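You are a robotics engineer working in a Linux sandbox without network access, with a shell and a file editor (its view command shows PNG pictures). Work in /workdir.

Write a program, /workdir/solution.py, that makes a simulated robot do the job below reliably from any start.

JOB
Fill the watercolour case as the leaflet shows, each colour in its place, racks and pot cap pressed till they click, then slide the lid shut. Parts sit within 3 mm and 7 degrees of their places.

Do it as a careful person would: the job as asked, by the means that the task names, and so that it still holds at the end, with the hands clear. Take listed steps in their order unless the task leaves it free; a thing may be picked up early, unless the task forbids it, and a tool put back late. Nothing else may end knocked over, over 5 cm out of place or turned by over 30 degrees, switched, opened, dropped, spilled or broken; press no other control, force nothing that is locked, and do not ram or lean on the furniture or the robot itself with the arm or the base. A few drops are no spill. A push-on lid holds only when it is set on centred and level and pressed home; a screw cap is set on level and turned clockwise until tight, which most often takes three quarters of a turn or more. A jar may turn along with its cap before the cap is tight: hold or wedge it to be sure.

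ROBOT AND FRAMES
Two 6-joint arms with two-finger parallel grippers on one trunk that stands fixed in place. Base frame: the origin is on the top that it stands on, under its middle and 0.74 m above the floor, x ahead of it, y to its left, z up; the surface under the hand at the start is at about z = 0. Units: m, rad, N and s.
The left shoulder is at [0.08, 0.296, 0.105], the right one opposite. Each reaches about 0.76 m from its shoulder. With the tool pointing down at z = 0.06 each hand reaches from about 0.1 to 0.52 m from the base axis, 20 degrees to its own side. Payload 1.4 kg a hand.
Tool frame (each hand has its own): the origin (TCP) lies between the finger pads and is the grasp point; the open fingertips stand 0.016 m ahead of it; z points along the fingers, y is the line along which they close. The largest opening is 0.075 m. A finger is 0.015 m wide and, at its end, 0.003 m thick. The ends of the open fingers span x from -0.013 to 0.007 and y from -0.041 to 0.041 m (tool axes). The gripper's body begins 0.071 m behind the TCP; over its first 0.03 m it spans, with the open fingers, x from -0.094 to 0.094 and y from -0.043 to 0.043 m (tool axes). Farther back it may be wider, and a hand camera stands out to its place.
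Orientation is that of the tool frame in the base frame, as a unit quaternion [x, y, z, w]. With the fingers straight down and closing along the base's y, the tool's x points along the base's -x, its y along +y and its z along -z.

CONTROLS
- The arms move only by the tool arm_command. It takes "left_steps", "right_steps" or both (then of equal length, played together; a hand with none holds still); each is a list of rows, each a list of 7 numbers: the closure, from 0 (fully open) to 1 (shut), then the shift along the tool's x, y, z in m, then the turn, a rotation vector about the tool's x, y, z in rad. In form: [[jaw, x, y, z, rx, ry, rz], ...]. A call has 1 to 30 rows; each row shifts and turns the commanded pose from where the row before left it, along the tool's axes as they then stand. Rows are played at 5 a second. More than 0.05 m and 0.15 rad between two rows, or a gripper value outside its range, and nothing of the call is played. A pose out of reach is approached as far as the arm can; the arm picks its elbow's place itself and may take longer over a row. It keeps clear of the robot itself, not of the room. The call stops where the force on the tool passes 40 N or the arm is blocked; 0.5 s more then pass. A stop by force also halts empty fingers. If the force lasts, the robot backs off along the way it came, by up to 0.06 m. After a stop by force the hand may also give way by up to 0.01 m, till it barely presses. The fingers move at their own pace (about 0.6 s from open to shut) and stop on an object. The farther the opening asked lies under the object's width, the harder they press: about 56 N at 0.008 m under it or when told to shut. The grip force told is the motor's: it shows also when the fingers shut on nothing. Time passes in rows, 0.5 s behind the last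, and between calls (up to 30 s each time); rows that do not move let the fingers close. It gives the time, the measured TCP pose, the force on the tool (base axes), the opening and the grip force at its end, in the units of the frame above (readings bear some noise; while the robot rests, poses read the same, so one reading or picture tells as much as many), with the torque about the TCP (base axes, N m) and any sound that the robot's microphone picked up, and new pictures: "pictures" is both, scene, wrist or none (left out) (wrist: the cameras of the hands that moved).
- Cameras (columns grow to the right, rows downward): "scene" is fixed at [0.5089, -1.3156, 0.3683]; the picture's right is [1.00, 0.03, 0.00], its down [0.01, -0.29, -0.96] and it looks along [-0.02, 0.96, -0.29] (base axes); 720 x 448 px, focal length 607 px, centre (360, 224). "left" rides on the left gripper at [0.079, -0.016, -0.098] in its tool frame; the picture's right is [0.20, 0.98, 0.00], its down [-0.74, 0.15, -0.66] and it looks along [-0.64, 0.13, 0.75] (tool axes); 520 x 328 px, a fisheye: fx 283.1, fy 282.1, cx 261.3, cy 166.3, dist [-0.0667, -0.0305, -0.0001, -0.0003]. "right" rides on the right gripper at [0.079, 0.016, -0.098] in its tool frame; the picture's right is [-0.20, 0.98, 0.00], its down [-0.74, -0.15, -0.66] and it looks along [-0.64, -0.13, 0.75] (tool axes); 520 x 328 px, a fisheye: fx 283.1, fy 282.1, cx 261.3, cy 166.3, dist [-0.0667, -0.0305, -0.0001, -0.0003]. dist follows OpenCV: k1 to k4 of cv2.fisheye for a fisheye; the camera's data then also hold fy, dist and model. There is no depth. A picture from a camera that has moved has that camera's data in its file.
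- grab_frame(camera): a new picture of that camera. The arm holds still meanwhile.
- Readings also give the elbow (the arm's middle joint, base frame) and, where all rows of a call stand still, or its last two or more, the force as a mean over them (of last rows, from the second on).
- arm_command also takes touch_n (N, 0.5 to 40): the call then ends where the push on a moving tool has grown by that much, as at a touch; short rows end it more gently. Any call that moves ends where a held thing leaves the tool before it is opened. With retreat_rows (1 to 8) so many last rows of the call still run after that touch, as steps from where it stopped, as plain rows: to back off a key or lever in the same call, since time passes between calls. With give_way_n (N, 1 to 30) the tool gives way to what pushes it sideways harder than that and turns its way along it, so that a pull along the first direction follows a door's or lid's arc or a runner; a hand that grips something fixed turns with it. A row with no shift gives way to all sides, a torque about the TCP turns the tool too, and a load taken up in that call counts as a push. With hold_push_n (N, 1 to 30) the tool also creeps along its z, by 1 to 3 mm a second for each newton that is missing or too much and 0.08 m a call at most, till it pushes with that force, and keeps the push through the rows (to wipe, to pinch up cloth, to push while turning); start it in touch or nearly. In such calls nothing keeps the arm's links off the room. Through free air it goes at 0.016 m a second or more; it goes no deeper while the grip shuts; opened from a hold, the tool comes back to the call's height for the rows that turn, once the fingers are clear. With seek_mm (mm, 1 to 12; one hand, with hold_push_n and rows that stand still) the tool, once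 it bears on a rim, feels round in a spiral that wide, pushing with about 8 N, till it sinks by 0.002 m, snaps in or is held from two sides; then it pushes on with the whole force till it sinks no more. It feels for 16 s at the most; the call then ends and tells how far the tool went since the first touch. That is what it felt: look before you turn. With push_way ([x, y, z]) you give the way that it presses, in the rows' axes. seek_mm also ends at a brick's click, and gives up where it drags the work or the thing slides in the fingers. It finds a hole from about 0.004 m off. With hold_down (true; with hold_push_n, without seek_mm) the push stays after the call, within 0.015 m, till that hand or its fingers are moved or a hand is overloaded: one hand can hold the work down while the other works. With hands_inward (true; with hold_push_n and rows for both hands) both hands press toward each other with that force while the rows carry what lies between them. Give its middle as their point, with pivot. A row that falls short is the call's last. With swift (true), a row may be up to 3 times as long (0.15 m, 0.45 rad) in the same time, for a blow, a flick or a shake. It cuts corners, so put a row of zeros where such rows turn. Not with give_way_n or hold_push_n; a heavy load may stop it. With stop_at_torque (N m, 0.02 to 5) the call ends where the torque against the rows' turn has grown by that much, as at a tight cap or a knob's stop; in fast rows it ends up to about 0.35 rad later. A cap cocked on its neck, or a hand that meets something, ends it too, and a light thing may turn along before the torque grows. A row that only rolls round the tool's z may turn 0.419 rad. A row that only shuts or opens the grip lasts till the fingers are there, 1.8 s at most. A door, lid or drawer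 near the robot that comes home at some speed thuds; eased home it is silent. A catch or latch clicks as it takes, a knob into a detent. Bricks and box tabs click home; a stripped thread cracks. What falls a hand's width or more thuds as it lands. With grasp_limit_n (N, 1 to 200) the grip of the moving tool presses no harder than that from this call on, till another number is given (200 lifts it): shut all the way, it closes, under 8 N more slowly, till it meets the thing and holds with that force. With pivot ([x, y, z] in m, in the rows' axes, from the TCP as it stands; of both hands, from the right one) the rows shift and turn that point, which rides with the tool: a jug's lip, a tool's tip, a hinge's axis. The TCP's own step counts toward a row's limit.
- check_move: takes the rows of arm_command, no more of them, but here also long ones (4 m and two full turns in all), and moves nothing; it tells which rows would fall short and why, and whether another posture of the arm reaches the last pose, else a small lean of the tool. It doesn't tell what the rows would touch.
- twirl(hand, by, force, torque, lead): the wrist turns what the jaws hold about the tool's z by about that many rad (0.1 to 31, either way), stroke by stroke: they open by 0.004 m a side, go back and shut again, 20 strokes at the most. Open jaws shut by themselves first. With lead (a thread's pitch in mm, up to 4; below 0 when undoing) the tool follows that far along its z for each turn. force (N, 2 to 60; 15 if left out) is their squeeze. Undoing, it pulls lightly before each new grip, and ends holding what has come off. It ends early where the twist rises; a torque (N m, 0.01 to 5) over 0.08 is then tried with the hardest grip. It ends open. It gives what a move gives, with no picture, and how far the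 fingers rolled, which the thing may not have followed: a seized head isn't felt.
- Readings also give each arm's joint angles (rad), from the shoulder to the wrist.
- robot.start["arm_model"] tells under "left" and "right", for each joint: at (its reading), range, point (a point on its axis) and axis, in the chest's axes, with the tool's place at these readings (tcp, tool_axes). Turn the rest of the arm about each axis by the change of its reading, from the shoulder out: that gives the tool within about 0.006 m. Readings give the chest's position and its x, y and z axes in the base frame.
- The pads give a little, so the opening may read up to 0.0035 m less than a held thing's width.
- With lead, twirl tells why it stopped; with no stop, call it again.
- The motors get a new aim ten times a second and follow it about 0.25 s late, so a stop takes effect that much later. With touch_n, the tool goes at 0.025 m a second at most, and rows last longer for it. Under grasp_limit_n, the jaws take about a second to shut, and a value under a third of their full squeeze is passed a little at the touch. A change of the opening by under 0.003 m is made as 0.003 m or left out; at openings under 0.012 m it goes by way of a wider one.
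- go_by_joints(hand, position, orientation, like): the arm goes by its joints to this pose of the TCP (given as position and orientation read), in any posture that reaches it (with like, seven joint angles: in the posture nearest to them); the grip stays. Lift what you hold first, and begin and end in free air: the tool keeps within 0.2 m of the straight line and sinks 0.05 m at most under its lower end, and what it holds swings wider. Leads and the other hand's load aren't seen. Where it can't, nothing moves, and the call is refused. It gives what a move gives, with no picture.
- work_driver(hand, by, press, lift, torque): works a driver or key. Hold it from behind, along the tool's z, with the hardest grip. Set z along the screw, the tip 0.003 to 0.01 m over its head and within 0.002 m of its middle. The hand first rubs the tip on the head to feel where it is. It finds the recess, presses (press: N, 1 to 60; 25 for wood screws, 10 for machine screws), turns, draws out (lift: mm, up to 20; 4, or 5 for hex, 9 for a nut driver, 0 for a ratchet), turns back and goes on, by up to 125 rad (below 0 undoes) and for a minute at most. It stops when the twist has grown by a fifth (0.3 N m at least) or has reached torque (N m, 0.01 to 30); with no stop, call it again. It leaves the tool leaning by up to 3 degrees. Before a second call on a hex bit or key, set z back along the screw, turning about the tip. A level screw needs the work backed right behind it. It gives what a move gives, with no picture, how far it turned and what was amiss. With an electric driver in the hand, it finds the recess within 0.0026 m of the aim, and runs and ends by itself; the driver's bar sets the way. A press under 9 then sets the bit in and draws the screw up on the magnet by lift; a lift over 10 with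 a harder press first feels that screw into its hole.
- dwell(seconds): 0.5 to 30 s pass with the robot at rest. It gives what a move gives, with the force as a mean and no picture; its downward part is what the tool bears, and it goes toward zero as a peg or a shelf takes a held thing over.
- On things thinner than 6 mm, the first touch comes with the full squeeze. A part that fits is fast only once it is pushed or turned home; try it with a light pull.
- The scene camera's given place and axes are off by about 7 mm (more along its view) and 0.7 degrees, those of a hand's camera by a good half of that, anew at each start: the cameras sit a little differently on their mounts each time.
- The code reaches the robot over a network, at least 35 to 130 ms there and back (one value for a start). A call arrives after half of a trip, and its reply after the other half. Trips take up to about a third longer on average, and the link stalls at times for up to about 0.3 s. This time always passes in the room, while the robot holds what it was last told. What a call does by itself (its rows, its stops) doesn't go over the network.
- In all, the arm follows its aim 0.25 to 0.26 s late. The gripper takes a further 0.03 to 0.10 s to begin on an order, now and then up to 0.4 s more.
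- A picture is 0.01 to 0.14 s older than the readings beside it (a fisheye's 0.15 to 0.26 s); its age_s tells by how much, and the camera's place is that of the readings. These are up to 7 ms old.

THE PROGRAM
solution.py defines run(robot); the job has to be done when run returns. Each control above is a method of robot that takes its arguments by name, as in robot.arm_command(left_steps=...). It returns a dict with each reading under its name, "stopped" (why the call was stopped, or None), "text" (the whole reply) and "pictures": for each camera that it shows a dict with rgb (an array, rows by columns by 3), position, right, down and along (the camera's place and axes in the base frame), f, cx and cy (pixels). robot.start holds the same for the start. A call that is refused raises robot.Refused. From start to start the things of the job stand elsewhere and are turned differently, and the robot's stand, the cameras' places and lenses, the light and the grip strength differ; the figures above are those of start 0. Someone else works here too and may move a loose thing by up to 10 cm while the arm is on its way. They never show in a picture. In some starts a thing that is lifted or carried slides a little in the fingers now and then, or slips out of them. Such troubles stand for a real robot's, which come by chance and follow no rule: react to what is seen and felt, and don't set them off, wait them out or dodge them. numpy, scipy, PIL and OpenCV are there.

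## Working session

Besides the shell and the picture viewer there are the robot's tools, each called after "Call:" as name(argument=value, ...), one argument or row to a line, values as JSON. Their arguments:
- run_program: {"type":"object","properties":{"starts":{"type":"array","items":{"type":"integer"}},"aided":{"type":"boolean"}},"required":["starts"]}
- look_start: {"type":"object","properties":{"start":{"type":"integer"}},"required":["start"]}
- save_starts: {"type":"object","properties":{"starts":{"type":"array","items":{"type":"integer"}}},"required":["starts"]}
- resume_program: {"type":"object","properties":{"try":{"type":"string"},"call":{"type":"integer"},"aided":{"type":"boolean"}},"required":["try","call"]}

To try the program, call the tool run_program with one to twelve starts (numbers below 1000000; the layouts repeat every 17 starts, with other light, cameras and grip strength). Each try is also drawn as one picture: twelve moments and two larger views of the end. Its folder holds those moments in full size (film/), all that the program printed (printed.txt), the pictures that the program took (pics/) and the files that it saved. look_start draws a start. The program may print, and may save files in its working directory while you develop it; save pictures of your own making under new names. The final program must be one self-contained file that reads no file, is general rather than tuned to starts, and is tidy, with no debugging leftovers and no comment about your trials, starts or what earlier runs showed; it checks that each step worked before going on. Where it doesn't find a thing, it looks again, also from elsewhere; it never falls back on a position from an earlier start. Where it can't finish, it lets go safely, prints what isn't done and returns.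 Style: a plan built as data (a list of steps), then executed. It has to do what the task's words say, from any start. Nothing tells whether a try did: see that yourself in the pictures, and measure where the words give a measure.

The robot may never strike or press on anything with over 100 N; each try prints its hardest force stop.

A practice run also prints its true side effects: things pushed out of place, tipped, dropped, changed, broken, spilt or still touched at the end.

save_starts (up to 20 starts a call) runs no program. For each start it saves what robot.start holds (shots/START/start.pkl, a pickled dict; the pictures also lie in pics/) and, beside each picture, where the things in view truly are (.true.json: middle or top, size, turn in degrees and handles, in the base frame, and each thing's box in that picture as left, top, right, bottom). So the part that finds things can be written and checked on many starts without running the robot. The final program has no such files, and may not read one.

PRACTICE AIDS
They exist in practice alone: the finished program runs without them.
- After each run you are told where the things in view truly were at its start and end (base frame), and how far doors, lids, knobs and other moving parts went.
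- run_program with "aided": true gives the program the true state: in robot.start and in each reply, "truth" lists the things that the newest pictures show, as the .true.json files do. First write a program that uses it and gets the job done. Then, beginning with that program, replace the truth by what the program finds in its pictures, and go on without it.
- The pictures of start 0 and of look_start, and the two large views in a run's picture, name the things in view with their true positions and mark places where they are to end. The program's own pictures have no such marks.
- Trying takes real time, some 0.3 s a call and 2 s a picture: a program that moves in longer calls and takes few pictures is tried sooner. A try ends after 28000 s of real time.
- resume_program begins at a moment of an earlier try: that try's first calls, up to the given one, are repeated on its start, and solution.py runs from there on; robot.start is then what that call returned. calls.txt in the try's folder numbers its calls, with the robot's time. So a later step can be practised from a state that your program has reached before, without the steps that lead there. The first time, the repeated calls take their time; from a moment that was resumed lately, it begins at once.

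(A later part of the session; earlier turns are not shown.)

```bash
cd /workdir && cat src/b_vision.py
```

```text
# ---------------------------------------------------------------- pictures

class View:
    """A picture, its lens, the camera's pose T and the pixels that show nothing of use."""

    def __init__(self, picture):
        self.rgb = np.asarray(picture["rgb"])
        self.focal = np.array([picture["f"], picture.get("fy", picture["f"])])
        self.centre = np.array([picture["cx"], picture["cy"]])
        self.dist = picture.get("dist")
        axes = np.array([picture["right"], picture["down"], picture["along"]]).T
        self.T = pose(picture["position"], Rotation.from_matrix(axes).as_matrix())
        rows, columns = np.indices(self.rgb.shape[:2])
        self.off_lens = np.zeros(self.rgb.shape[:2], bool)
        if self.dist is not None:
            self.off_lens = np.hypot(columns - self.centre[0], rows - self.centre[1]) > 0.88 * self.focal[0]
        self.blocked = self.off_lens.copy()
        self.gain = np.ones(3, np.float32)
        self._tone = None

    @property
    def eye(self):
        return self.T[:3, 3]

    @property
    def tone(self):
        """The white-balanced picture on a square-root scale, on which grain is about even."""
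        if self._tone is None:
            smooth = cv2.GaussianBlur(self.rgb.astype(np.float32), (0, 0), 0.6)
            self._tone = np.sqrt(smooth * self.gain + 4)
        return self._tone

    def balance(self, gain):
        self.gain, self._tone = np.float32(gain), None

    def project(self, points):
        local = (points - self.T[:3, 3]) @ self.T[:3, :3]
        if self.dist is None:
            return local[..., :2] / np.maximum(local[..., 2:], 1e-3) * self.focal + self.centre
        radius = np.hypot(local[..., 0], local[..., 1]) + 1e-12
        angle = np.arctan2(radius, local[..., 2])
        bent = np.minimum(angle, 1.2) ** 2
        bent = angle * np.polyval([*self.dist[::-1], 1], bent)
        return local[..., :2] * (bent / radius)[..., None] * self.focal + self.centre

    def sees(self, pixels, blocked=None):
        blocked = self.blocked if blocked is None else blocked
        u, v = np.round(pixels[..., 0]).astype(int), np.round(pixels[..., 1]).astype(int)
        height, width = blocked.shape
        inside = (u > 1) & (u < width - 2) & (v > 1) & (v < height - 2)
        return inside & ~blocked[np.clip(v, 0, height - 1), np.clip(u, 0, width - 1)]

    def cover(self, hulls, margin=2):
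        """The pixels covered by convex bodies, each given by its corners."""
        mask = np.zeros(self.blocked.shape, np.uint8)
        for corners in hulls:
            points = (corners[:, None] + np.linspace(0, 1, 5)[:, None, None, None]
                      * (corners[None] - corners[:, None])).reshape(-1, 3)
            points = points[unit(points - self.eye) @ self.T[:3, 2] > 0.2]
            if len(points) > 2:
                cv2.fillConvexPoly(mask, cv2.convexHull(np.int32(self.project(points) + 0.5)), 1)
        return cv2.dilate(mask, np.ones((2 * margin + 1,) * 2, np.uint8)) > 0

    def cover_balls(self, balls):
        mask = np.zeros(self.blocked.shape, np.uint8)
        rays = balls[:, :3] - self.eye
        for ball, ray, pixel in zip(balls, rays, self.project(balls[:, :3])):
            if unit(ray) @ self.T[:3, 2] > 0.3:
                radius = int(1.25 * self.focal[0] * ball[3] / norm(ray)) + 3
                cv2.circle(mask, (int(pixel[0]), int(pixel[1])), radius, 1, -1)
        return mask > 0


def sample(image, pixels, how=cv2.INTER_LINEAR):
    grid = np.float32(pixels if pixels.ndim == 3 else pixels[None])
    values = cv2.remap(image, grid[..., 0], grid[..., 1], how, borderMode=cv2.BORDER_REPLICATE)
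    return values if pixels.ndim == 3 else values[0]


def warmth(tone):
    """Log of red over blue: above zero on wood, below it on the boards."""
    return 2 * np.log(tone[..., 0] / tone[..., 2])


def likeness(tone, colour):
    """From 0 to 1, how much pixels look like a colour, lit or in shadow."""
    ratio = 2 * np.log(tone / colour)
    light = ratio.mean(-1, keepdims=True)
    spread = 0.12 + 0.35 * np.std(2 * np.log(colour))
    return np.exp(-((ratio - light) ** 2).mean(-1) / (2 * spread ** 2) - light[..., 0] ** 2 / (2 * 0.55 ** 2))


# ---------------------------------------------------------------- wire models
# A wire is an array of rows (point, tangent, look). Seen from outside, the face that an edge
# bounds lies to the left of its tangent, and the look tells how that face shows against the rest.

ANY, BRIGHT, DARK, LINE, PAINTED, WARM, COOL = range(7)


def edge(a, b, look=ANY, step=4.0):
    """Samples along a straight edge given in mm."""
    a, b = np.array(a, float), np.array(b, float)
    count = max(2, int(round(norm(b - a) / step)))
    along = (np.arange(count)[:, None] + 0.5) / count
    return np.c_[MM * (a + along * (b - a)), np.tile(unit(b - a), (count, 1)), np.full(count, look)]


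def loop(corners, look, step=4.0):
    return np.vstack([edge(a, b, look, step) for a, b in zip(corners, np.roll(corners, -1, 0))])


def rectangle(half_x, half_y, z, x=0.0, y=0.0):
    return np.array([[x + i * half_x, y + j * half_y, z] for i, j in ((1, -1), (1, 1), (-1, 1), (-1, -1))])


def ring(radius, z, look, x=0.0, y=0.0, count=32):
    c, s = np.cos(np.arange(count) * 2 * np.pi / count), np.sin(np.arange(count) * 2 * np.pi / count)
    return np.c_[MM * (x + radius * c), MM * (y + radius * s), np.full(count, MM * z), -s, c, 0 * c, np.full(count, look)]


def facing(wire, eye):
    """Which samples of a level, anticlockwise outline lie on sides that the eye sees."""
    return (np.cross(wire[:, 3:6], UP) * (eye - wire[:, :3])).sum(1) > 0


def silhouette(half_x, half_y, low, high, eye, look, step):
    """The level edges that outline an upright box: low on the near sides, high on the far ones."""
    wire = loop(rectangle(half_x, half_y, high), look, step)
    wire[facing(wire, eye), 2] = MM * low
    return wire


def behind(points, eye, boxes):
    """Which points are hidden from the eye by any of the boxes (low, high; mm)."""
    way = eye - points
    way[np.abs(way) < 1e-9] = 1e-9
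    hidden = np.zeros(len(points), bool)
    for low, high in boxes:
        a, b = (MM * (np.array(low) + 0.2) - points) / way, (MM * (np.array(high) - 0.2) - points) / way
        hidden |= np.minimum(np.maximum(a, b).min(1), 1) > np.maximum(np.minimum(a, b).max(1), 0)
    return hidden


def box_corners(low, high):
    return np.array([[x, y, z] for x in (low[0], high[0]) for y in (low[1], high[1]) for z in (low[2], high[2])])


# The case in mm: x runs to its open end, y to the row of warm colours.
CASE_LENGTH, CASE_WIDTH, CASE_HEIGHT = 128, 75, 51
INNER_LENGTH, INNER_WIDTH, SILL, FLOOR, DECK, DECK_EDGE = 120, 65, 41.6, 13, 18.4, 44
POT_SEAT, WELL_SEATS = (83, 27.8), ((64, -30.1), (102, -30.1))
RACK_SEATS = ((-41.7, 26), (-41.7, -26))
CASE_WALLS = [((-CASE_LENGTH, INNER_WIDTH, 0), (CASE_LENGTH, CASE_WIDTH, CASE_HEIGHT)),
              ((-CASE_LENGTH, -CASE_WIDTH, 0), (CASE_LENGTH, -INNER_WIDTH, CASE_HEIGHT)),
              ((-CASE_LENGTH, -CASE_WIDTH, 0), (-INNER_LENGTH, CASE_WIDTH, CASE_HEIGHT)),
              ((INNER_LENGTH, -CASE_WIDTH, 0), (CASE_LENGTH, CASE_WIDTH, SILL)),
              ((-CASE_LENGTH, -CASE_WIDTH, 0), (CASE_LENGTH, CASE_WIDTH, FLOOR)),
              ((DECK_EDGE, -CASE_WIDTH, 0), (CASE_LENGTH, CASE_WIDTH, DECK))]
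BOARD_SIZE, BOARD_HEIGHT = (156.4, 132), 6
LEAFLET_WIDTH, LEAFLET_TOP = 211.5, (146, 266)


def case_outline(eye, up=UP):
    wire = silhouette(CASE_LENGTH, CASE_WIDTH, 0, CASE_HEIGHT, eye, WARM, 5)
    sill = (wire[:, 0] > MM * (CASE_LENGTH - 0.1)) & (np.abs(wire[:, 1]) < MM * INNER_WIDTH) & (wire[:, 2] > 0)
    wire[sill, 2] = MM * SILL
    return wire[~behind(wire[:, :3], eye, CASE_WALLS)]


def case_edges():
    a, b, top, x, y = CASE_LENGTH, CASE_WIDTH, CASE_HEIGHT, INNER_LENGTH, INNER_WIDTH
    lines = [((a, b, top), (-a, b, top)), ((-a, b, top), (-a, -b, top)), ((-a, -b, top), (a, -b, top)),
             ((a, -y, SILL), (a, y, SILL)), ((a, y, top), (-x, y, top)), ((-x, y, top), (-x, -y, top)),
             ((-x, -y, top), (a, -y, top)), ((x, -y, SILL), (x, y, SILL))]
    floor = [((DECK_EDGE, y, FLOOR), (-x, y, FLOOR)), ((-x, y, FLOOR), (-x, -y, FLOOR)),
             ((-x, -y, FLOOR), (DECK_EDGE, -y, FLOOR)), ((DECK_EDGE, -y, DECK), (x, -y, DECK)),
             ((x, -y, DECK), (x, y, DECK)), ((x, y, DECK), (DECK_EDGE, y, DECK))]
    return np.vstack([edge(*line) for line in lines] + [edge(*line, BRIGHT) for line in floor]
                     + [loop(rectangle(a, b, 0), DARK, 6)])


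CASE_EDGES = case_edges()


def case_wire(eye, up=UP):
    seats = [ring(19.5, DECK, DARK, *POT_SEAT)] + [ring(16.5, DECK, DARK, *seat) for seat in WELL_SEATS]
    wire = np.vstack([CASE_EDGES] + seats)
    return wire[~behind(wire[:, :3], eye, CASE_WALLS)]


def board_outline(eye, up=UP):
    return silhouette(*BOARD_SIZE, 0, BOARD_HEIGHT, eye, COOL, 6)


def board_wire(eye, up=UP):
    wire = silhouette(*BOARD_SIZE, 0, BOARD_HEIGHT, eye, DARK, 5)
    wire[wire[:, 2] > 0, 6] = ANY
    return wire


def leaflet_corners():
    (back, top), half = LEAFLET_TOP, LEAFLET_WIDTH
    return np.array([[0, half, 0], [0, -half, 0], [back, -half, top], [back, half, top]], float)


def leaflet_wire(eye, up=UP):
    return loop(leaflet_corners(), BRIGHT, 8)


PAN_BODY, PAINT = (10, 15, 11.5), (9.5, 14.5, 14)


def pan_wire(eye, up=UP):
    """The paint's outline and the edges of the white body, whichever way up the pan lies."""
    wires = []
    if eye[2] > MM * PAINT[2] + 0.15 * norm(eye):
        wires.append(loop(rectangle(*PAINT), PAINTED, 2.2))
    half = np.array(PAN_BODY) / (1, 1, 2)
    middle = half * UP
    shown = {(axis, sign): sign * (eye[axis] / MM - middle[axis]) > half[axis] + 0.06 * norm(eye) / MM
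             for axis in range(3) for sign in (1, -1)}
    for (axis, sign), visible in shown.items():
        if not visible or (axis, sign) == (2, 1):
            continue
        normal, u = sign * np.eye(3)[axis], np.eye(3)[(axis + 1) % 3]
        for out in (u, np.cross(normal, u), -u, -np.cross(normal, u)):
            other = (int(np.argmax(np.abs(out))), int(round(out.sum())))
            along, spot = np.cross(normal, out) * half, middle + (normal + out) * half
            if normal @ up > 0.7:
                wires.append(edge(spot - along, spot + along, BRIGHT, 2.2))
                if other == (2, 1) and not wires[0][0, 6] == PAINTED:
                    spot = (normal + UP) * PAINT
                    wires.append(edge(spot - 0.9 * along, spot + 0.9 * along, ANY, 2.2))
            elif not shown[other] and other != (2, 1):
                wires.append(edge(spot - along, spot + along, ANY, 3))
    return np.vstack(wires)


RACK, CELL, CELL_PITCH, CELL_FLOOR = (61.5, 18.5, 10), (10.6, 15.6), 24, 2


def rack_top():
    cells = [loop(rectangle(*CELL, RACK[2], CELL_PITCH * i)[::-1], BRIGHT, 3.5) for i in range(-2, 3)]
    return np.vstack([loop(rectangle(*RACK), BRIGHT, 3)] + cells)


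RACK_TOP = rack_top()


def rack_wire(eye, up=UP):
    return RACK_TOP


WELL, POT, CAP = (16.2, 17), (18.8, 24), (20.7, 10)
WELL_MOUTH = 13.6


def cylinder_wire(radius, height, eye, top, bottom=ANY):
    """The outline of a cylinder; top and bottom are the looks of its ends when they face the eye."""
    wires = []
    for z, look, sign in ((height, top, 1), (0, bottom, -1)):
        end = ring(radius, z, look, count=44) * (1, 1, 1, sign, sign, 1, 1)
        if sign * (eye[2] - MM * z) < 0.1 * norm(eye):
            end = ring(radius, z, ANY)
            end = end[facing(end, eye)]
        wires.append(end)
    if norm(eye[:2]) > 2.5 * MM * radius:
        for sign in (1, -1):
            angle = np.arctan2(eye[1], eye[0]) + sign * np.arccos(MM * radius / norm(eye[:2]))
            x, y = radius * np.cos(angle), radius * np.sin(angle)
            wires.append(edge((x, y, 0), (x, y, height), ANY, 3.5))
    return np.vstack(wires)


def well_wire(eye, up=UP):
    mouth = ring(WELL_MOUTH, WELL[1], BRIGHT) * (1, 1, 1, -1, -1, -1, 1)
    return np.vstack([cylinder_wire(*WELL, eye, BRIGHT, BRIGHT)] + [mouth] * bool(eye[2] > 0.3 * norm(eye)))


def pot_wire(eye, up=UP):
    return cylinder_wire(*POT, eye, ANY)


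def cap_wire(eye, up=UP):
    return cylinder_wire(*CAP, eye, PAINTED, PAINTED)


BRUSH_RADIUS, BRUSH_BUTT, BRUSH_NECK, BRUSH_FERRULE, BRUSH_TIP = 4.5, -80, 41, 64.5, 80


def brush_wire(eye, up=UP):
    """The outline of the handle, ferrule and hair; the origin lies on the axis, x runs to the tip."""
    side = BRUSH_RADIUS * unit(np.cross(eye, (1, 0, 0)))
    top = BRUSH_RADIUS * unit(eye * (0, 1, 1))
    butt, neck, end, tip = np.outer([BRUSH_BUTT + BRUSH_RADIUS, BRUSH_NECK, BRUSH_FERRULE, BRUSH_TIP - 3], (1, 0, 0))
    away = BRUSH_RADIUS * unit(np.cross(eye - MM * butt, side))
    return np.vstack([edge(butt - side, neck - side, PAINTED), edge(neck + side, butt + side, PAINTED),
                      edge(neck + top - 0.5 * side, neck + top + 0.5 * side, PAINTED, 0.7),
                      edge(butt + away + 0.25 * side, butt + away - 0.25 * side, PAINTED, 0.6),
                      edge(neck - side, end - side), edge(end + side, neck + side),
                      edge(end - side, tip - 0.4 * side, WARM, 1.5), edge(tip + 0.4 * side, end + side, WARM, 1.5)])


LID, LID_LINE, HANDLE = (123.5, 68.5, 4.4), (118.5, 61.6), (22, 7, 21)


def lid_wire(eye, up=UP):
    return np.vstack([loop(rectangle(*LID_LINE, LID[2]), LINE, 4), loop(rectangle(*HANDLE), ANY, 2)])


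# A finger's outline in mm from its pad: down the outer front edge, over the tip, up the back of the pad.
FINGER_EDGES = np.array([[[7, 21.6, -45], [7, 7.45, -11.1]], [[7, 7.45, -11.1], [7, 2.8, 15]],
                         [[7, 2.5, 16], [7, 0, 16]], [[-13.7, 0, 5], [-39, 0, -33]]])


def finger_wire(gap, eye):
    wires, gap = [], gap if gap > 0.0005 else -0.002
    for sign in (1, -1):
        pad_shown = gap > 0.02 and sign * eye[1] < gap / 2 - 0.012
        for ends, step in zip(FINGER_EDGES[:3 + pad_shown], (2.1, 2.1, 0.5, 2.7)):
            wires.append(edge(*((ends + (0, gap / MM / 2, 0)) * (1, sign, 1))[::sign], DARK, step))
    return np.vstack(wires)


def finger_hulls(gap):
    tip = [[7, 0, 16], [7, 2.7, 16], [-6.5, 0, 16], [-6.5, 2.7, 16]]
    knee = [[7, 0, -11], [7, 7.5, -11], [-24.5, 0, -11], [-24.5, 7.5, -11]]
    root = [[7, 0, -70], [7, 25, -70], [7, 23.5, -49], [-61, 0, -65], [-61, 20, -65]]
    hulls = [(np.array(piece) + (0, gap / MM / 2, 0)) * (1, sign, 1)
             for piece in (tip + knee, knee + root) for sign in (1, -1)]
    return [MM * hull for hull in hulls + [box_corners((-90, -62, -85), (7, 62, -61))]]


# ---------------------------------------------------------------- fitting a wire to a picture

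@dataclass
class Fit:
    T: np.ndarray
    score: float        # share of the visible samples that lie on an edge
    count: int          # visible samples
    info: np.ndarray    # what the picture alone tells about a nudge of T


def edge_strength(view, pixels, normals, looks, reach, blocked, paint):
    """Edges of the right look across each sample: their offsets in pixels and strengths, 0 to 1."""
    coarse = max(1.0, reach / 8)
    steps = np.arange(-reach - 2.5 * coarse, reach + 2.6 * coarse, 0.5 * coarse)
    line = pixels[:, None] + steps[:, None] * normals[:, None]
    along = normals[:, None, ::-1] * (1.3, -1.3)
    profile = sum(sample(view.tone, line + k * along, cv2.INTER_CUBIC) for k in (-1, 0, 1)) / 3
    profile = np.maximum(profile, 1)
    change = profile[:, 5:-3] - profile[:, 3:-5]
    grey = profile.mean(2)
    inner, outer = profile[:, 8:], profile[:, :-8]
    size, rise = norm(change) / np.sqrt(3), change.mean(2)
    strength, trust = size.copy(), np.ones_like(size)
    for look in np.unique(looks):
        rows = looks == look
        if look in (BRIGHT, DARK):
            strength[rows] = rise[rows] * (1 if look == BRIGHT else -1)
        elif look == LINE:
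            ridge = grey[rows, 4:-4] - 0.5 * (grey[rows, 8:] + grey[rows, :-8])
            sides = grey[rows, 4:-4] - np.maximum(grey[rows, 8:], grey[rows, :-8])
            strength[rows], trust[rows] = ridge, ramp(sides / np.maximum(ridge, 0.01), -0.3, 0.3)
        elif look == PAINTED and paint is not None:
            like = likeness(inner[rows], paint)
            trust[rows] = like * ramp(like - likeness(outer[rows], paint), -0.2, 0.15)
        elif look in (WARM, COOL):
            mask = ramp((1 if look == WARM else -1) * warmth(profile[rows]), 0.1, 0.35)
            strength[rows] = 2 * (mask[:, 5:-3] - mask[:, 3:-5])
    free = view.sees(line, blocked)
    free = free[:, 2:-6] & free[:, 6:-2]
    before, here, after = strength[:, :-2], strength[:, 1:-1], strength[:, 2:]
    peak = (here > before) & (here >= after) & (here > 0.06) & free[:, 1:-1]
    offsets = steps[5:-5] + 0.25 * coarse * (before - after) / np.minimum(before - 2 * here + after, -1e-9)
    here = np.maximum(here, 0)
    return np.where(peak, offsets, 0), peak * trust[:, 1:-1] * here ** 2 / (here ** 2 + 0.2 ** 2)


def fit(view, wire_of, T, spread, reaches=(8, 5, 3, 2), paint=None, blocked=None, hidden=None, start=None):
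    """The pose near T at which a wire lies on the picture's edges.

    spread holds the doubt in T as six deviations or as a covariance, both for a nudge.
    """
    blocked = view.blocked if blocked is None else blocked
    prior = np.diag(1 / np.square(spread)) if np.ndim(spread) == 1 else np.linalg.inv(spread)
    now = T if start is None else start
    for reach in np.repeat(reaches, 2):
        wire = wire_of(apply(inv(now), view.eye), now[2, :3])
        points = apply(now, wire[:, :3])
        pixels = view.project(points)
        shown = view.sees(pixels, blocked)
        if hidden is not None:
            shown &= ~hidden(points, view.eye)
        if shown.sum() < 6:
            return Fit(now, 0.0, 0, np.zeros((6, 6)))
        wire, points, pixels = wire[shown], points[shown], pixels[shown]
        slopes = np.stack([view.project(points + 1e-5 * e) - pixels for e in np.eye(3)], 2) / 1e-5
        tangents = unit(np.einsum("nij,nj->ni", slopes, wire[:, 3:6] @ now[:3, :3].T))
        normals = tangents[:, ::-1] * (1, -1)
        across = np.einsum("ni,nij->nj", normals, slopes)
        J = np.c_[across, np.cross(points - now[:3, 3], across)]
        offsets, strengths = edge_strength(view, pixels, normals, wire[:, 6], reach + 1, blocked, paint)
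        step, rows, moved = np.zeros(6), np.arange(len(J)), between(T, now)
        for _ in range(5):
            misses = offsets - (J @ step)[:, None]
            weights = strengths * np.exp(-0.5 * (misses / (reach / 2.5)) ** 2)
            best = weights.argmax(1)
            weight = weights[rows, best] / (0.3 + 0.1 * reach) ** 2
            info = J.T @ (J * weight[:, None])
            step = np.linalg.solve(info + prior, J.T @ (weight * offsets[rows, best]) - prior @ moved)
        now = nudge(now, step)
    return Fit(now, float(weights[rows, best].mean()), len(J), info)
```

```bash
cd /workdir && cat src/c_scene.py src/e_calibration.py src/f_parts.py
```

```text
# ---------------------------------------------------------------- large things by their colour
# The bench frame lies about mid-way along the leaflet's foot, with x pointing to the wall behind it.

BOARD_PLACES = [shift(-0.185, 0.3), shift(-0.185, -0.3)]


def grey_gain(rgb, usable):
    """Gains that make the commonest greyish colour of a picture, the table's, neutral."""
    pixels = cv2.blur(rgb.astype(np.float32), (3, 3))[usable] + 4
    pixels = pixels[(pixels.min(1) > 45) & (pixels.max(1) < 235)]
    chroma = np.log(pixels[:, ::2] / pixels[:, 1:2])
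    middle = np.array([-0.05, -0.03])
    for width in (0.2, 0.12, 0.06, 0.06):
        middle = np.average(chroma, 0, np.exp(-0.5 * (norm(chroma - middle) / width) ** 2) + 1e-9)
    return np.exp([-middle[0], 0, -middle[1]])


def worth(view, points):
    """From 0 to 1, how good a look a view has at points."""
    rays = view.eye - points
    return view.sees(view.project(points)) * ramp(norm(rays), 0.6, 0.25) * ramp(unit(rays)[..., 2], 0.4, 0.95) ** 2


def best_place(score_of, T, xs, ys, degrees):
    """Of the shifts and turns of T, the pose that scores best, and its score."""
    poses = T @ flat(*combinations(xs, ys, np.multiply(degrees, DEG)))
    scores = np.concatenate([score_of(poses[first:first + 4000]) for first in range(0, len(poses), 4000)])
    return poses[scores.argmax()], scores.max()


def around(reach, step):
    return np.linspace(-reach, reach, 2 * round(reach / step) + 1)


def quad_marks(corners):
    """Points inside and just outside a flat four-cornered thing, with weights that tell them apart."""
    a, b, _, d = corners
    marks = np.linspace(0.08, 0.92, 6)
    spots = [(u, v, 1 / 36) for u in marks for v in marks]
    spots += [(*p, -1 / 24) for m in marks for e in (-0.1, 1.1) for p in ((m, e), (e, m))]
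    return MM * np.array([a + u * (b - a) + v * (d - a) for u, v, _ in spots]), np.array(spots)[:, 2]


def find_bench(view):
    """The bench's pose from the scene camera, by the white leaflet and the two blue boards before it."""
    grey = view.tone.mean(2)
    paper = cv2.morphologyEx(grey, cv2.MORPH_CLOSE, np.ones((15, 15), np.uint8))
    paper = ramp(paper, *np.percentile(grey, (70, 98))) * ramp(cv2.blur(paper - grey, (21, 21)), -0.6, 0.6)
    blue = ramp(-warmth(view.tone), 0.12, 0.3)
    paper, blue = (cv2.GaussianBlur(np.float32(image) - 0.3, (0, 0), 2.5) for image in (paper, blue))
    patterns = [(paper, np.eye(4), *quad_marks(leaflet_corners()))]
    patterns += [(blue, place, *quad_marks(rectangle(*BOARD_SIZE, BOARD_HEIGHT))) for place in BOARD_PLACES]

    def match(poses):
        total = 0
        for image, place, points, weights in patterns:
            pixels = view.project(apply(poses @ place, points))
            total = total + (sample(image, pixels) * view.sees(pixels)) @ weights
        return total

    T, _ = best_place(match, shift(0.5), around(0.39, 0.03), around(0.69, 0.03), around(90, 5))
    T, score = best_place(match, T, around(0.03, 0.005), around(0.03, 0.005), around(4, 1))
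    return T if score > 0.7 else None


def find_leaflet(views, T):
    """The leaflet's pose, from its white border in close pictures; None if that doesn't show."""
    corners = leaflet_corners()
    wire = loop(corners, BRIGHT, 14)
    inward = 0.004 * np.cross(unit(np.cross(corners[1] - corners[0], corners[3] - corners[0])), wire[:, 3:6])

    def contrast(poses):
        total = 0
        for view in views:
            inner, outer = (view.project(apply(poses, wire[:, :3] + way)) for way in (inward, -inward))
            white, beside = sample(view.tone, inner), sample(view.tone, outer)
            rise = ramp(white.min(-1) - beside.max(-1), 0.3, 1.5) * ramp(np.abs(warmth(beside)), 0.3, 0.2)
            total = total + (rise * view.sees(inner) * view.sees(outer)).sum(-1)
        return total

    T, _ = best_place(contrast, T, around(0.06, 0.004), 0, around(7, 1))
    T, _ = best_place(contrast, T, 0, around(0.18, 0.003), 0)
    T, score = best_place(contrast, T, around(0.004, 0.002), around(0.004, 0.002), around(1, 0.5))
    return T if score > 40 else None


def blobs(views, mask_of, bench, height, step, trim):
    """Patches that a mask marks at a height over the bench: each one's pose, half length and half width."""
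    x, y = np.meshgrid(np.arange(-0.6, 0.1, step), np.arange(-0.6, 0.6, step))
    points = apply(bench, np.dstack([x, y, 0 * x + height]))
    weights = [worth(view, points) ** 2 for view in views]
    marked = sum(weight * mask_of(sample(view.tone, view.project(points))) for view, weight in zip(views, weights))
    marked = np.uint8(marked > 0.4 * sum(weights) + 1e-4)
    for how, size in ((cv2.MORPH_CLOSE, 3), (cv2.MORPH_OPEN, trim)):
        marked = cv2.morphologyEx(marked, how, np.ones((size, size)))
    for blob in cv2.findContours(marked, cv2.RETR_EXTERNAL, cv2.CHAIN_APPROX_SIMPLE)[0]:
        (u, v), sides, degrees = cv2.minAreaRect(blob)
        T = bench @ flat(x[0, 0] + u * step, y[0, 0] + v * step, (degrees + 90 * (sides[0] < sides[1])) * DEG)
        yield T, max(sides) * step / 2, min(sides) * step / 2


def find_case(views, bench):
    """About where the wooden case stands, maybe end for end; None if it doesn't show."""
    for T, length, width in blobs(views, lambda tone: ramp(warmth(tone), 0.15, 0.35), bench, MM * CASE_HEIGHT / 2, 0.006, 5):
        if abs(length - MM * CASE_LENGTH) < 0.03 > abs(width - MM * CASE_WIDTH):
            return T
    return None


# ---------------------------------------------------------------- calibration

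JOINT_NOISE = 0.001 * np.array([2, 2, 2, 3, 3, 3])
FIT_NOISE = np.diag([0.0003] * 3 + [0.0015] * 3) ** 2


@dataclass(eq=False)
class Landmark:
    """A thing that stands level on the table."""
    T: np.ndarray
    outline: object
    wire: object
    doubt: tuple = (0.04, 0.04, 0.1)


def both_parts(turn):
    """A turn applied to the shift and to the rotation of a nudge."""
    return np.kron(np.eye(2), turn[:3, :3])


class Calibration:
    """Least squares for the arms' errors and the landmarks' places from fits in many pictures."""

    def __init__(self, arms):
        self.arms, self.landmarks, self.guesses, self.sightings = arms, [], [], {}
        self.doubt = np.tile(ERROR_DOUBT, len(arms))
        self.covariance = np.diag(self.doubt ** 2)

    def add(self, landmark):
        self.landmarks.append(landmark)
        self.guesses.append(landmark.T)
        self.doubt = np.r_[self.doubt, landmark.doubt]
        self.covariance = block_diag(self.covariance, np.diag(np.square(landmark.doubt)))
        return landmark

    def model(self, view, landmark):
        """Where a landmark (None: the tool) should be, how the unknowns nudge it in the picture, and the noise."""
        T = view.tool if landmark is None else landmark.T
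        J, noise = np.zeros((6, len(self.doubt))), FIT_NOISE
        own = J[:, len(ERROR_DOUBT) * self.arms.index(view.arm):]
        camera = pose(view.eye, view.tool[:3, :3])
        own[:, MOUNT] = -np.c_[np.vstack([camera[:3, :3], np.zeros((3, 3))]), twists([camera] * 3, range(3), T[:3, 3])]
        if landmark is not None:
            joints = jacobian(view.arm.root, view.motor, T[:3, 3])
            own[:, OFFSETS], own[:, SAG] = -joints, -joints[:, 1:4] * levers(view.motor)
            first = len(ERROR_DOUBT) * len(self.arms) + 3 * self.landmarks.index(landmark)
            J[:, first:first + 3] = np.eye(6)[:, [0, 1, 5]]
            noise = noise + (joints * JOINT_NOISE ** 2) @ joints.T
        return T, J, noise

    def sight(self, view, landmark, coarse=False):
        """Fit a landmark (None: the fingers) in a picture, as far from its place as the doubt allows."""
        T, J, noise = self.model(view, landmark)
        spread = J @ self.covariance @ J.T + noise
        pixels = view.focal[0] * np.sqrt(np.trace(spread[:3, :3])) / norm(T[:3, 3] - view.eye)
        reaches = [r for r in (40, 24, 14, 8) if r < 3 * pixels] + [5, 3, 2]
        if landmark is None:
            found = fit(view, lambda eye, up: finger_wire(view.gap, eye), T, 4 * spread, reaches, blocked=view.off_lens)
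        elif coarse:
            found = fit(view, landmark.outline, T, 4 * spread, reaches[:-1])
        else:
            found = fit(view, landmark.wire, T, 4 * spread, reaches)
        self.sightings.pop((view, landmark), None)
        if found.count >= 25 and found.score > 0.4:
            turn = both_parts(view.T)
            self.sightings[view, landmark] = inv(view.T) @ found.T, turn.T @ found.info @ turn * (0.01 if coarse else 0.1)
        return found

    def solve(self, rounds=4):
        for _ in range(rounds):
            moved = [between(guess, landmark.T)[[0, 1, 5]] for guess, landmark in zip(self.guesses, self.landmarks)]
            H = np.diag(self.doubt ** -2)
            g = -H @ np.concatenate([arm.errors for arm in self.arms] + moved)
            self.misfits = {}
            for (view, landmark), (seen, info) in self.sightings.items():
                view.arm.locate(view)
                T, J, noise = self.model(view, landmark)
                turn = both_parts(view.T)
                info = turn @ info @ turn.T
                weight, miss = np.linalg.solve(np.eye(6) + info @ noise, info), between(T, view.T @ seen)
                doubt = J @ self.covariance @ J.T
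                misfit = self.misfits[view, landmark] = miss @ np.linalg.solve(np.eye(6) + weight @ doubt, weight) @ miss
                weight /= 1 + (misfit / 20) ** 2
                H, g = H + J.T @ weight @ J, g + J.T @ weight @ miss
            self.covariance = np.linalg.inv(H)
            steps = np.split(self.covariance @ g, np.cumsum([len(ERROR_DOUBT)] * len(self.arms) + [3] * len(self.landmarks)))
            for arm, step in zip(self.arms, steps):
                arm.errors = arm.errors + step
            for landmark, step in zip(self.landmarks, steps[len(self.arms):]):
                landmark.T = nudge(landmark.T, np.r_[step[:2], 0, 0, 0, step[2]])


# ---------------------------------------------------------------- the parts and how to find them

# Tones on a scale on which the table has TABLE_TONE.
TABLE_TONE, WHITE = 12, {None: (15.5, 15.3, 15.5)}
PAINTS = {"yellow": (17.3, 16, 8.1), "orange": (17.1, 12.1, 7.2), "red": (14.7, 8.2, 8.4), "pink": (17.1, 13, 15),
          "purple": (11.5, 8.9, 13.2), "blue": (8, 9.8, 15.4), "teal": (7.8, 13.8, 14.5), "green": (8.6, 13.1, 8.3),
          "brown": (11.4, 9.4, 8.1), "black": (8.6, 8.5, 8.5)}
TOP_TONES = {"rack": (13.9, 13.8, 14.1), "well": (13.2, 13.1, 13.2), "pot": (11.9, 12, 12.3),
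             "cap": (7.5, 9.6, 13.8), "brush": (13, 8.3, 8.5)}


def unlike(tone, colour):
    """The squared distance of a tone from a colour, in units of what shade and glare do to it."""
    seen, wanted = np.log(tone), np.log(colour)
    light = seen.mean(-1) - wanted.mean()
    hue = wanted - wanted.mean()
    off = seen - wanted - light[..., None]
    paler = off @ unit(hue)
    return (light / 0.13) ** 2 + (paler / (0.03 + 0.22 * norm(hue))) ** 2 + (norm(off) ** 2 - paler ** 2) / 0.035 ** 2


def upright(x, y, z):
    return (-x, -y, 0), (x, y, z)


class Kind:
    """A sort of part: its wire, its boxes in mm, the turns that leave it the same and the ways it can lie."""

    def __init__(self, name, count, wire, boxes, symmetry, turns=(), patch=None, propped=0):
        self.name, self.count, self.wire, self.boxes, self.symmetry = name, count, wire, boxes, symmetry
        self.patch = patch          # where its paint shows, in mm: half length, half width, height
        self.propped = propped      # how high over the board it is laid out
        self.round = len(symmetry) > 2 and symmetry[1, 2, 2] == 1
        low, high = MM * np.array(boxes[0])
        self.middle, self.half = (low + high) / 2, (high - low) / 2
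        self.corners = MM * np.vstack([box_corners(*box) for box in boxes])
        self.surface = np.c_[(*combinations(*(np.linspace(a, b, np.clip(int((b - a) / 0.001), 2, 45)) for a, b in zip(low, high))),)]
        self.surface = self.surface[box_distance(self.surface, low, high) > -1e-6]
        if self.round:
            self.surface = self.surface[norm(self.surface[:, :2]) <= high[0]]
        self.rests = [shift(z=-apply(turn @ pose(-self.middle), self.corners)[:, 2].min()) @ turn @ pose(-self.middle)
                      for turn in (np.eye(4), *turns)]
        radius = self.half.min()
        centres = combinations(*(np.linspace(a + radius, b - radius, 1 + int(np.ceil((b - a - 2 * radius) / 0.03 - 1e-6)))
                                 for a, b in zip(low, high)))
        self.balls = np.c_[(*centres, np.full(len(centres[0]), radius))]


HALF_TURN, ALL_ROUND = np.array([0, np.pi]), np.arange(24) * 15 * DEG
ON_SIDE, ON_END, OVER = rot_y(np.pi / 2), rot_x(np.pi / 2), rot_y(np.pi)
PAN_KIND = Kind("pan", 10, pan_wire, [upright(10, 15, 14)], rot_z(HALF_TURN), (ON_SIDE, ON_END, OVER), (6, 10, 14))
RACK_KIND = Kind("rack", 2, rack_wire, [upright(*RACK)], rot_z(HALF_TURN))
WELL_KIND = Kind("well", 2, well_wire, [upright(16, 16, 17)], rot_z(ALL_ROUND), (ON_SIDE,))
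POT_KIND = Kind("pot", 1, pot_wire, [upright(19, 19, 24)], rot_z(ALL_ROUND), (ON_SIDE,))
CAP_KIND = Kind("cap", 1, cap_wire, [upright(CAP[0], *CAP)], rot_z(ALL_ROUND), (), (11, 11, 10))
BRUSH_KIND = Kind("brush", 1, brush_wire, [((-80, -4.5, -4.5), (80, 4.5, 4.5))], rot_x(ALL_ROUND), (), (35, 1, 3), 7.5)
LID_KIND = Kind("lid", 1, lid_wire, [upright(*LID), upright(*HANDLE)], rot_z(HALF_TURN), propped=7)
KINDS = (LID_KIND, RACK_KIND, BRUSH_KIND, CAP_KIND, WELL_KIND, POT_KIND, PAN_KIND)


@dataclass(eq=False)
class Part:
    kind: Kind
    T: np.ndarray
    score: float = 0.0
    tone: np.ndarray = None
    colour: str = None          # of a pan's paint, once that has been seen
    seat: np.ndarray = None     # its pose in the case, once it is there

    @property
    def middle(self):
        return apply(self.T, self.kind.middle)

    def overlaps(self, other):
        return any(box_distance(apply(inv(a.T), b.middle) - a.kind.middle, -a.kind.half, a.kind.half) < 0.9 * b.kind.half[:2].min()
                   for a, b in ((self, other), (other, self)))


def paint_at(view, kind, T):
    """The tone of a part's paint if it lies at T, or None where that doesn't show."""
    if kind.patch is None:
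        return None
    if kind is not BRUSH_KIND and apply(inv(T), view.eye)[2] < MM * kind.patch[2] + 0.2 * norm(view.eye - T[:3, 3]):
        return None
    x, y = combinations(np.linspace(-1, 1, 5), np.linspace(-1, 1, 5))
    pixels = view.project(apply(T, MM * np.c_[x, y, 1 + 0 * x] * kind.patch))
    shown = view.sees(pixels)
    return np.median(sample(view.tone, pixels[shown]), 0) if shown.sum() > 5 else None


class Mosaic:
    """Several views merged into a plan of the edges that lie at a height over the ground."""
    STEP, WAYS = 0.0015, 12

    def __init__(self, views, ground, low, high, height):
        x, y = np.meshgrid(*(np.arange(a, b, self.STEP) for a, b in zip(low, high)))
        self.points = np.dstack([x, y, ground(np.dstack([x, y, 0 * x]), 0.01) + height])
        edges, self.seen = np.zeros(x.shape + (2,), np.float32), np.zeros(x.shape, np.float32)
        for view in views:
            rows, columns = np.nonzero(worth(view, self.points[::8, ::8]) > 0.01)
            if len(rows) == 0:
                continue
            window = tuple(slice(max(0, 8 * i.min() - 8), 8 * i.max() + 8) for i in (rows, columns))
            weight = cv2.erode(np.float32(worth(view, self.points[window])), np.ones((3, 3)))
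            plan = sample(view.tone, view.project(self.points[window]))
            gx, gy = (cv2.Sobel(plan, cv2.CV_32F, *order, scale=1 / 8) for order in ((1, 0), (0, 1)))
            tensor = np.dstack([(gx * gx - gy * gy).mean(2), 2 * (gx * gy).mean(2), (gx * gx + gy * gy).mean(2)])
            tensor = cv2.GaussianBlur(tensor, (0, 0), 0.9)
            edges[window] += tensor[..., :2] * (weight / (tensor[..., 2] + 0.16 ** 2))[..., None]
            self.seen[window] += weight
        edges /= self.seen[..., None] + 0.01
        angles = 2 * np.pi * np.arange(self.WAYS) / self.WAYS
        self.maps = [np.pad(edges @ np.float32([-np.cos(a), -np.sin(a)]), 100) for a in angles]

    def peaks(self, wire, period):
        """The level poses that best fit a wire seen from above, the best first."""
        wire = wire[np.linspace(0, len(wire) - 1, min(len(wire), 56)).astype(int)]
        height, width = self.seen.shape
        best, turn = np.full((height, width), -1, np.float32), np.zeros((height, width))
        for yaw in np.arange(0, period + 1e-6, np.clip(0.003 / norm(wire[:, :2]).max(), 0.035, 0.17)):
            spots = np.round(apply(rot_z(yaw), wire[:, :3]) / self.STEP).astype(int) + 100
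            ways = np.round((np.arctan2(wire[:, 4], wire[:, 3]) + yaw) * self.WAYS / np.pi).astype(int) % self.WAYS
            total = np.zeros((height, width), np.float32)
            for (u, v, _), way in zip(spots, ways):
                total += self.maps[way][v:v + height, u:u + width]
            turn[total > best] = yaw
            np.maximum(best, total, out=best)
        best /= len(wire)
        rows, columns = np.nonzero((best == cv2.dilate(best, np.ones((9, 9)))) & (best > 0.17))
        found = sorted(zip(best[rows, columns], rows, columns), reverse=True)[:80]
        return [pose(self.points[r, c]) @ rot_z(turn[r, c]) for _, r, c in found]
```

```bash
cd /workdir && cat src/g_room.py src/h_survey.py
```

```text
# ---------------------------------------------------------------- the room and ways through it

WALL = 0.17
SLATS = [((13, y - 4, 0), (113, y + 4, 14)) for y in (75, -75)]
BRUSH_RESTS = [((a, y - 3, 0), (b, y + 3, top)) for y in (55, -48) for a, b, top in ((-57, -53, 20), (-53, -43, 13.5), (-43, -39, 20))]
FORKS = [((x - 3, -7.5, 0), (x + 3, 7.5, 31)) for x in (-110, 26.5)]
PARKED = np.array([0, -0.75, 2.15, 1.2, 0, 0])
HEADROOM = 0.02


def posture(reach, height, tilt):
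    """The angles that hold the tool so far out and up, tilted outward by so many degrees."""
    return inverse(0.105 * UP, shift(reach, 0, height) @ rot_y(-tilt * DEG) @ DOWN)


def lifted(arm, q, height):
    """Angles near q that hold the tool about that much higher."""
    J = jacobian(arm.root, q, forward(arm.root, q)[:3, 3]) * np.array([1, 1, 1, 0.15, 0.15, 0.15])[:, None]
    return q + J.T @ np.linalg.solve(J @ J.T + 0.0005 * np.eye(6), np.r_[height * UP, 0, 0, 0])


class Room:
    """What is known to stand where, and how clear of it an arm stays."""

    def __init__(self, arms, bench):
        self.arms, self.bench = arms, bench
        self.leaflet, self.leaflet_doubt = bench, (0.035, 0.15)
        self.boards, self.case, self.parts = [], None, []

    def other(self, arm):
        return self.arms[1 - self.arms.index(arm)]

    def look(self, arm):
        return arm.look(np.vstack([MAST_BALLS, arm_balls(arm.root, arm.q)[0], self.other(arm).balls()]))

    def ground(self, points, soft=0.001):
        """The height of the table or board under points."""
        half = MM * np.array(BOARD_SIZE)
        beside = [box_distance(apply(inv(board.T), points)[..., :2], -half, half) for board in self.boards]
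        return MM * BOARD_HEIGHT * ramp(np.min(beside, 0), soft, -soft)

    def furniture(self):
        """The boards and the case as boxes: a pose, and a low and a high corner in mm."""
        if self.case is None:
            return [(self.bench, (-600, -750, 0), (0, 750, CASE_HEIGHT))]
        return ([(board.T, *upright(*BOARD_SIZE, BOARD_HEIGHT)) for board in self.boards]
                + [(self.boards[1].T, *box) for box in SLATS + BRUSH_RESTS]
                + [(self.case.T, *box) for box in CASE_WALLS + FORKS])

    def settled(self, kind, T, grow=0.0):
        """The pose in which a part comes to rest if let down from the level pose T, with its supports grown a little."""
        points = apply(T, kind.surface)
        points = points[points[:, 2] < points[:, 2].min() + 0.0008]
        support = np.zeros(len(points))
        for place, low, high in self.furniture():
            if high[2] != 20 or kind is not BRUSH_KIND:
                over = box_distance(apply(inv(place), points)[:, :2], MM * np.array(low[:2]), MM * np.array(high[:2])) < grow
                support[over] = np.maximum(support[over], MM * high[2])
        middle, slope = apply(T, kind.middle), np.zeros(2)
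        for step in (0.07, 0.012, 0.002):
            slopes = slope + step * np.c_[(*combinations(around(6, 1), around(6, 1)),)]
            lifts = (support - points[:, 2] - slopes @ (points - middle)[:, :2].T).max(1)
            best = (lifts + 0.0005 * norm(slopes)).argmin()
            slope = slopes[best]
        return pose(middle + lifts[best] * UP) @ rot((slope[1], -slope[0], 0)) @ pose(-middle) @ T

    def boxes(self, skip=()):
        return self.furniture() + [(part.T, *box) for part in self.parts if part not in skip for box in part.kind.boxes]

    def low_gap(self, balls, boxes):
        """The gap between balls and the table with these boxes on it, as far as it is small."""
        gaps = balls[..., 2] - balls[..., 3]
        low = gaps < MM * CASE_HEIGHT + 2 * HEADROOM
        near, least = balls[low], gaps[low]
        for T, *corners in boxes if len(near) else ():
            corners = MM * np.array(corners)
            centre, size = apply(T, corners.mean(0)), norm(corners[1] - corners[0]) / 2 + 2 * HEADROOM
            close = norm(near[:, :2] - centre[:2]) - near[:, 3] < size
            gap = box_distance(apply(inv(T), near[close, :3]), *corners) - near[close, 3]
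            least[close] = np.minimum(least[close], gap)
        gaps[low] = least
        return gaps.min(-1)

    def high_gap(self, balls):
        """The gap between balls and the leaflet, the wall and the camera mast."""
        x, y, z = np.moveaxis(apply(inv(self.leaflet), balls[..., :3]), -1, 0)
        (back, top), (depth, width) = MM * np.array(LEAFLET_TOP), self.leaflet_doubt
        leaflet = np.max([(z * back - x * top) / np.hypot(back, top) - depth, np.abs(y) - MM * LEAFLET_WIDTH - width, z - top - depth], 0)
        wall = WALL - apply(inv(self.bench), balls[..., :3])[..., 0]
        return np.minimum((np.minimum(leaflet, wall) - balls[..., 3]).min(-1), ball_gap(balls, MAST_BALLS) - 0.004)

    def clearance(self, arm, q, gap, load=None, boxes=None):
        """How clear of everything an arm is at each of the angles q, with load as balls in the tool frame."""
        upper, fore, tool = arm_balls(arm.root, q)
        balls = hand_balls(arm.side, gap) if load is None else np.vstack([load, hand_balls(arm.side, gap)])
        hand = placed(tool, balls)
        whole = np.concatenate([hand[..., ::2, :], hand[..., -1:, :], fore, upper[..., 3:, :]], -2)
        return np.min([self.low_gap(np.concatenate([hand, fore[..., -2:, :]], -2), self.boxes([arm.held]) if boxes is None else boxes),
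                       self.high_gap(whole), ball_gap(whole, self.other(arm).outline()) - 0.008,
                       3 * ball_gap(hand, upper), 0.7 * arm.slack(q)], 0)

    def route(self, arm, goal):
        """Angles that lead to goal with headroom, which is less only near the two ends."""
        start, random = arm.q, np.random.default_rng(0)
        load = None if arm.held is None else placed(arm.hold, arm.held.kind.balls)
        gap, boxes = max(arm.gap, arm.opening), self.boxes([arm.held])

        def clear(vias):
            path = [start, *vias, goal]
            legs = [np.linspace(a, b, 3 + int(40 * np.abs(a - b) @ (0.7, 0.6, 0.5, 0.3, 0.3, 0.15))) for a, b in zip(path, path[1:])]
            q = np.vstack(legs)
            if arm.slack(q).min() < min(0.01, arm.slack(start)):
                return False
            gaps = self.clearance(arm, q, gap, load, boxes)
            needed = [gaps[end] - 0.002 + 0.03 * np.abs(q - q[end]).max(1) for end in (0, -1)]
            return np.all(gaps >= np.minimum(np.min(needed, 0), HEADROOM))

        def folded(q, like):
            return np.r_[q[0], like[1:5], q[5]]

        tries = [[]]
        for height in (0.02, 0.045, 0.08, 0.13):
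            a, b = lifted(arm, start, height), lifted(arm, goal, height)
            tries += [[a], [b], [a, b]]
        for like in (posture(0.3, 0.17, 8), posture(0.17, 0.16, 5), PARKED):
            for ends in ((start, goal), (lifted(arm, start, 0.06), lifted(arm, goal, 0.06))):
                a, b = (folded(q, like) for q in ends)
                tries += [[ends[0], *vias, ends[1]] for vias in ([a], [b], [a, b])]
        for count in [1] * 30 + [2] * 90:
            yaws = random.uniform(min(start[0], goal[0]) - 0.6, max(start[0], goal[0]) + 0.6, count)
            tries.append([np.r_[yaw, random.choice([PARKED, posture(random.uniform(0.16, 0.4), 0.17, 8)])[1:5],
                                random.choice([start[5], goal[5], random.uniform(-2, 2)])] for yaw in yaws])
        for vias in tries:
            if clear(vias):
                return [*vias, goal]
        raise Trouble(f"the {arm.name} arm has no free way")

    def travel(self, arm, goal, **options):
        arm.follow(self.route(arm, goal), **options)

    def park(self, arm):
        """Fold an arm over its base, turned as little as will do."""
        goals = PARKED + np.outer(arm.q[0] + np.array([0, 0.3, -0.3, 0.6, -0.6, 1, -1, 1.5, -1.5]), np.eye(6)[0])
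        self.travel(arm, goals[np.argmax(np.minimum(self.clearance(arm, goals, arm.gap), HEADROOM))])


# ---------------------------------------------------------------- looking over the bench

VIEWPOINTS = np.array([posture(*place) + (yaw * DEG, 0, 0, 0, 0, roll * DEG)
                       for place in ((0.16, 0.16, 5), (0.28, 0.17, 8), (0.40, 0.17, 12), (0.48, 0.17, 27), (0.55, 0.15, 38))
                       for yaw in range(-140, 141, 10) for roll in (0, 80, -80)])


def scan(room, arm, points, least, gaps=None):
    """Take pictures until one more would show fewer than least points that need it."""
    choices = VIEWPOINTS[room.clearance(arm, VIEWPOINTS, FULL_GAP) > HEADROOM]
    shown = []
    for arm.probe.T in forward(arm.root, choices) @ arm.mount:
        rays = arm.probe.eye - points
        shown.append(arm.probe.sees(arm.probe.project(points)) * ramp(norm(rays), 0.46, 0.38) * ramp(unit(rays)[:, 2], 0.55, 0.68))
    need, shown, chosen, views = np.ones(len(points)), np.array(shown), [], []
    while np.minimum(shown, need).sum(1).max() >= least:
        best = np.minimum(shown, need).sum(1).argmax()
        chosen.append(best)
        need, shown[best] = np.maximum(need - 0.75 * shown[best], 0), 0
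    while chosen:
        chosen.sort(key=lambda k: np.abs((choices[k] - arm.q) * (2, 1, 1, 1, 1, 0.7)).max())
        arm.opening = gaps[len(views) % len(gaps)] if gaps else arm.opening
        try:
            way = room.route(arm, choices[chosen.pop(0)])
        except Trouble:
            continue
        arm.follow(way, still=2)
        views.append(room.look(arm))
    return views


def bench_points(room):
    """Points all over the part of the table where things may lie."""
    x, y = combinations(np.arange(-0.54, 0.05, 0.03), np.arange(-0.51, 0.52, 0.03))
    points = apply(room.bench, np.c_[x, y, 0.01 + 0 * x])[(x < 0) | (np.abs(y) > 0.22)]
    reach = np.min([norm(points[:, :2] - arm.root[:2]) for arm in room.arms], 0)
    return points[(reach > 0.06) & (reach < 0.8) & (norm(points[:, :2]) > 0.07)]


def showing(views, point, least=0.0):
    """The views that show a point, the best first."""
    return sorted((view for view in views if worth(view, point) > least), key=lambda view: -worth(view, point))


def calibrate(room, views):
    """Work out the arms' errors and where the boards, the case and the leaflet stand."""
    calibration = Calibration(room.arms)
    room.boards = [calibration.add(Landmark(room.bench @ place, board_outline, board_wire)) for place in BOARD_PLACES]

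    def refine(landmarks, *passes):
        for coarse in passes:
            for view in views:
                view.arm.locate(view)
                for landmark in landmarks:
                    calibration.sight(view, landmark, coarse)
            calibration.solve(5)
        for view in views:
            view.arm.locate(view)
            view.arm.mask(view)

    for arm in room.arms:
        own = [view for view in views if view.arm is arm]
        if own:
            arm.gain = grey_gain(np.vstack([view.rgb for view in own]), np.vstack([~view.blocked for view in own]))
        for view in own[:6]:
            arm.locate(view)
            calibration.sight(view, None)
            calibration.solve(1)
    refine([])
    refine(room.boards, True, True)
    T = find_case(views, room.bench)
    if T is None:
        raise Trouble("the case was not found")
    room.case = calibration.add(Landmark(T, case_outline, case_wire, (0.02, 0.02, 0.1)))
    refine(room.boards + [room.case], True, True)
    room.case.T = calibration.guesses[-1] = open_end(room.case.T, views)
    refine(room.boards + [room.case], False, False)
    T = find_leaflet(views, room.bench)
    if T is not None:
        room.leaflet, room.leaflet_doubt = T, (0.005, 0.005)
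    return calibration


def open_end(T, views):
    """Of a pose of the case and the same turned end for end, the one that fits the pictures."""
    def agreement(T):
        fits = [fit(view, case_wire, T, (0.003,) * 3 + (0.01,) * 3) for view in showing(views, T[:3, 3])[:5]]
        return sum(found.score * found.count for found in fits)
    return max(T, T @ rot_z(np.pi), key=agreement)
```

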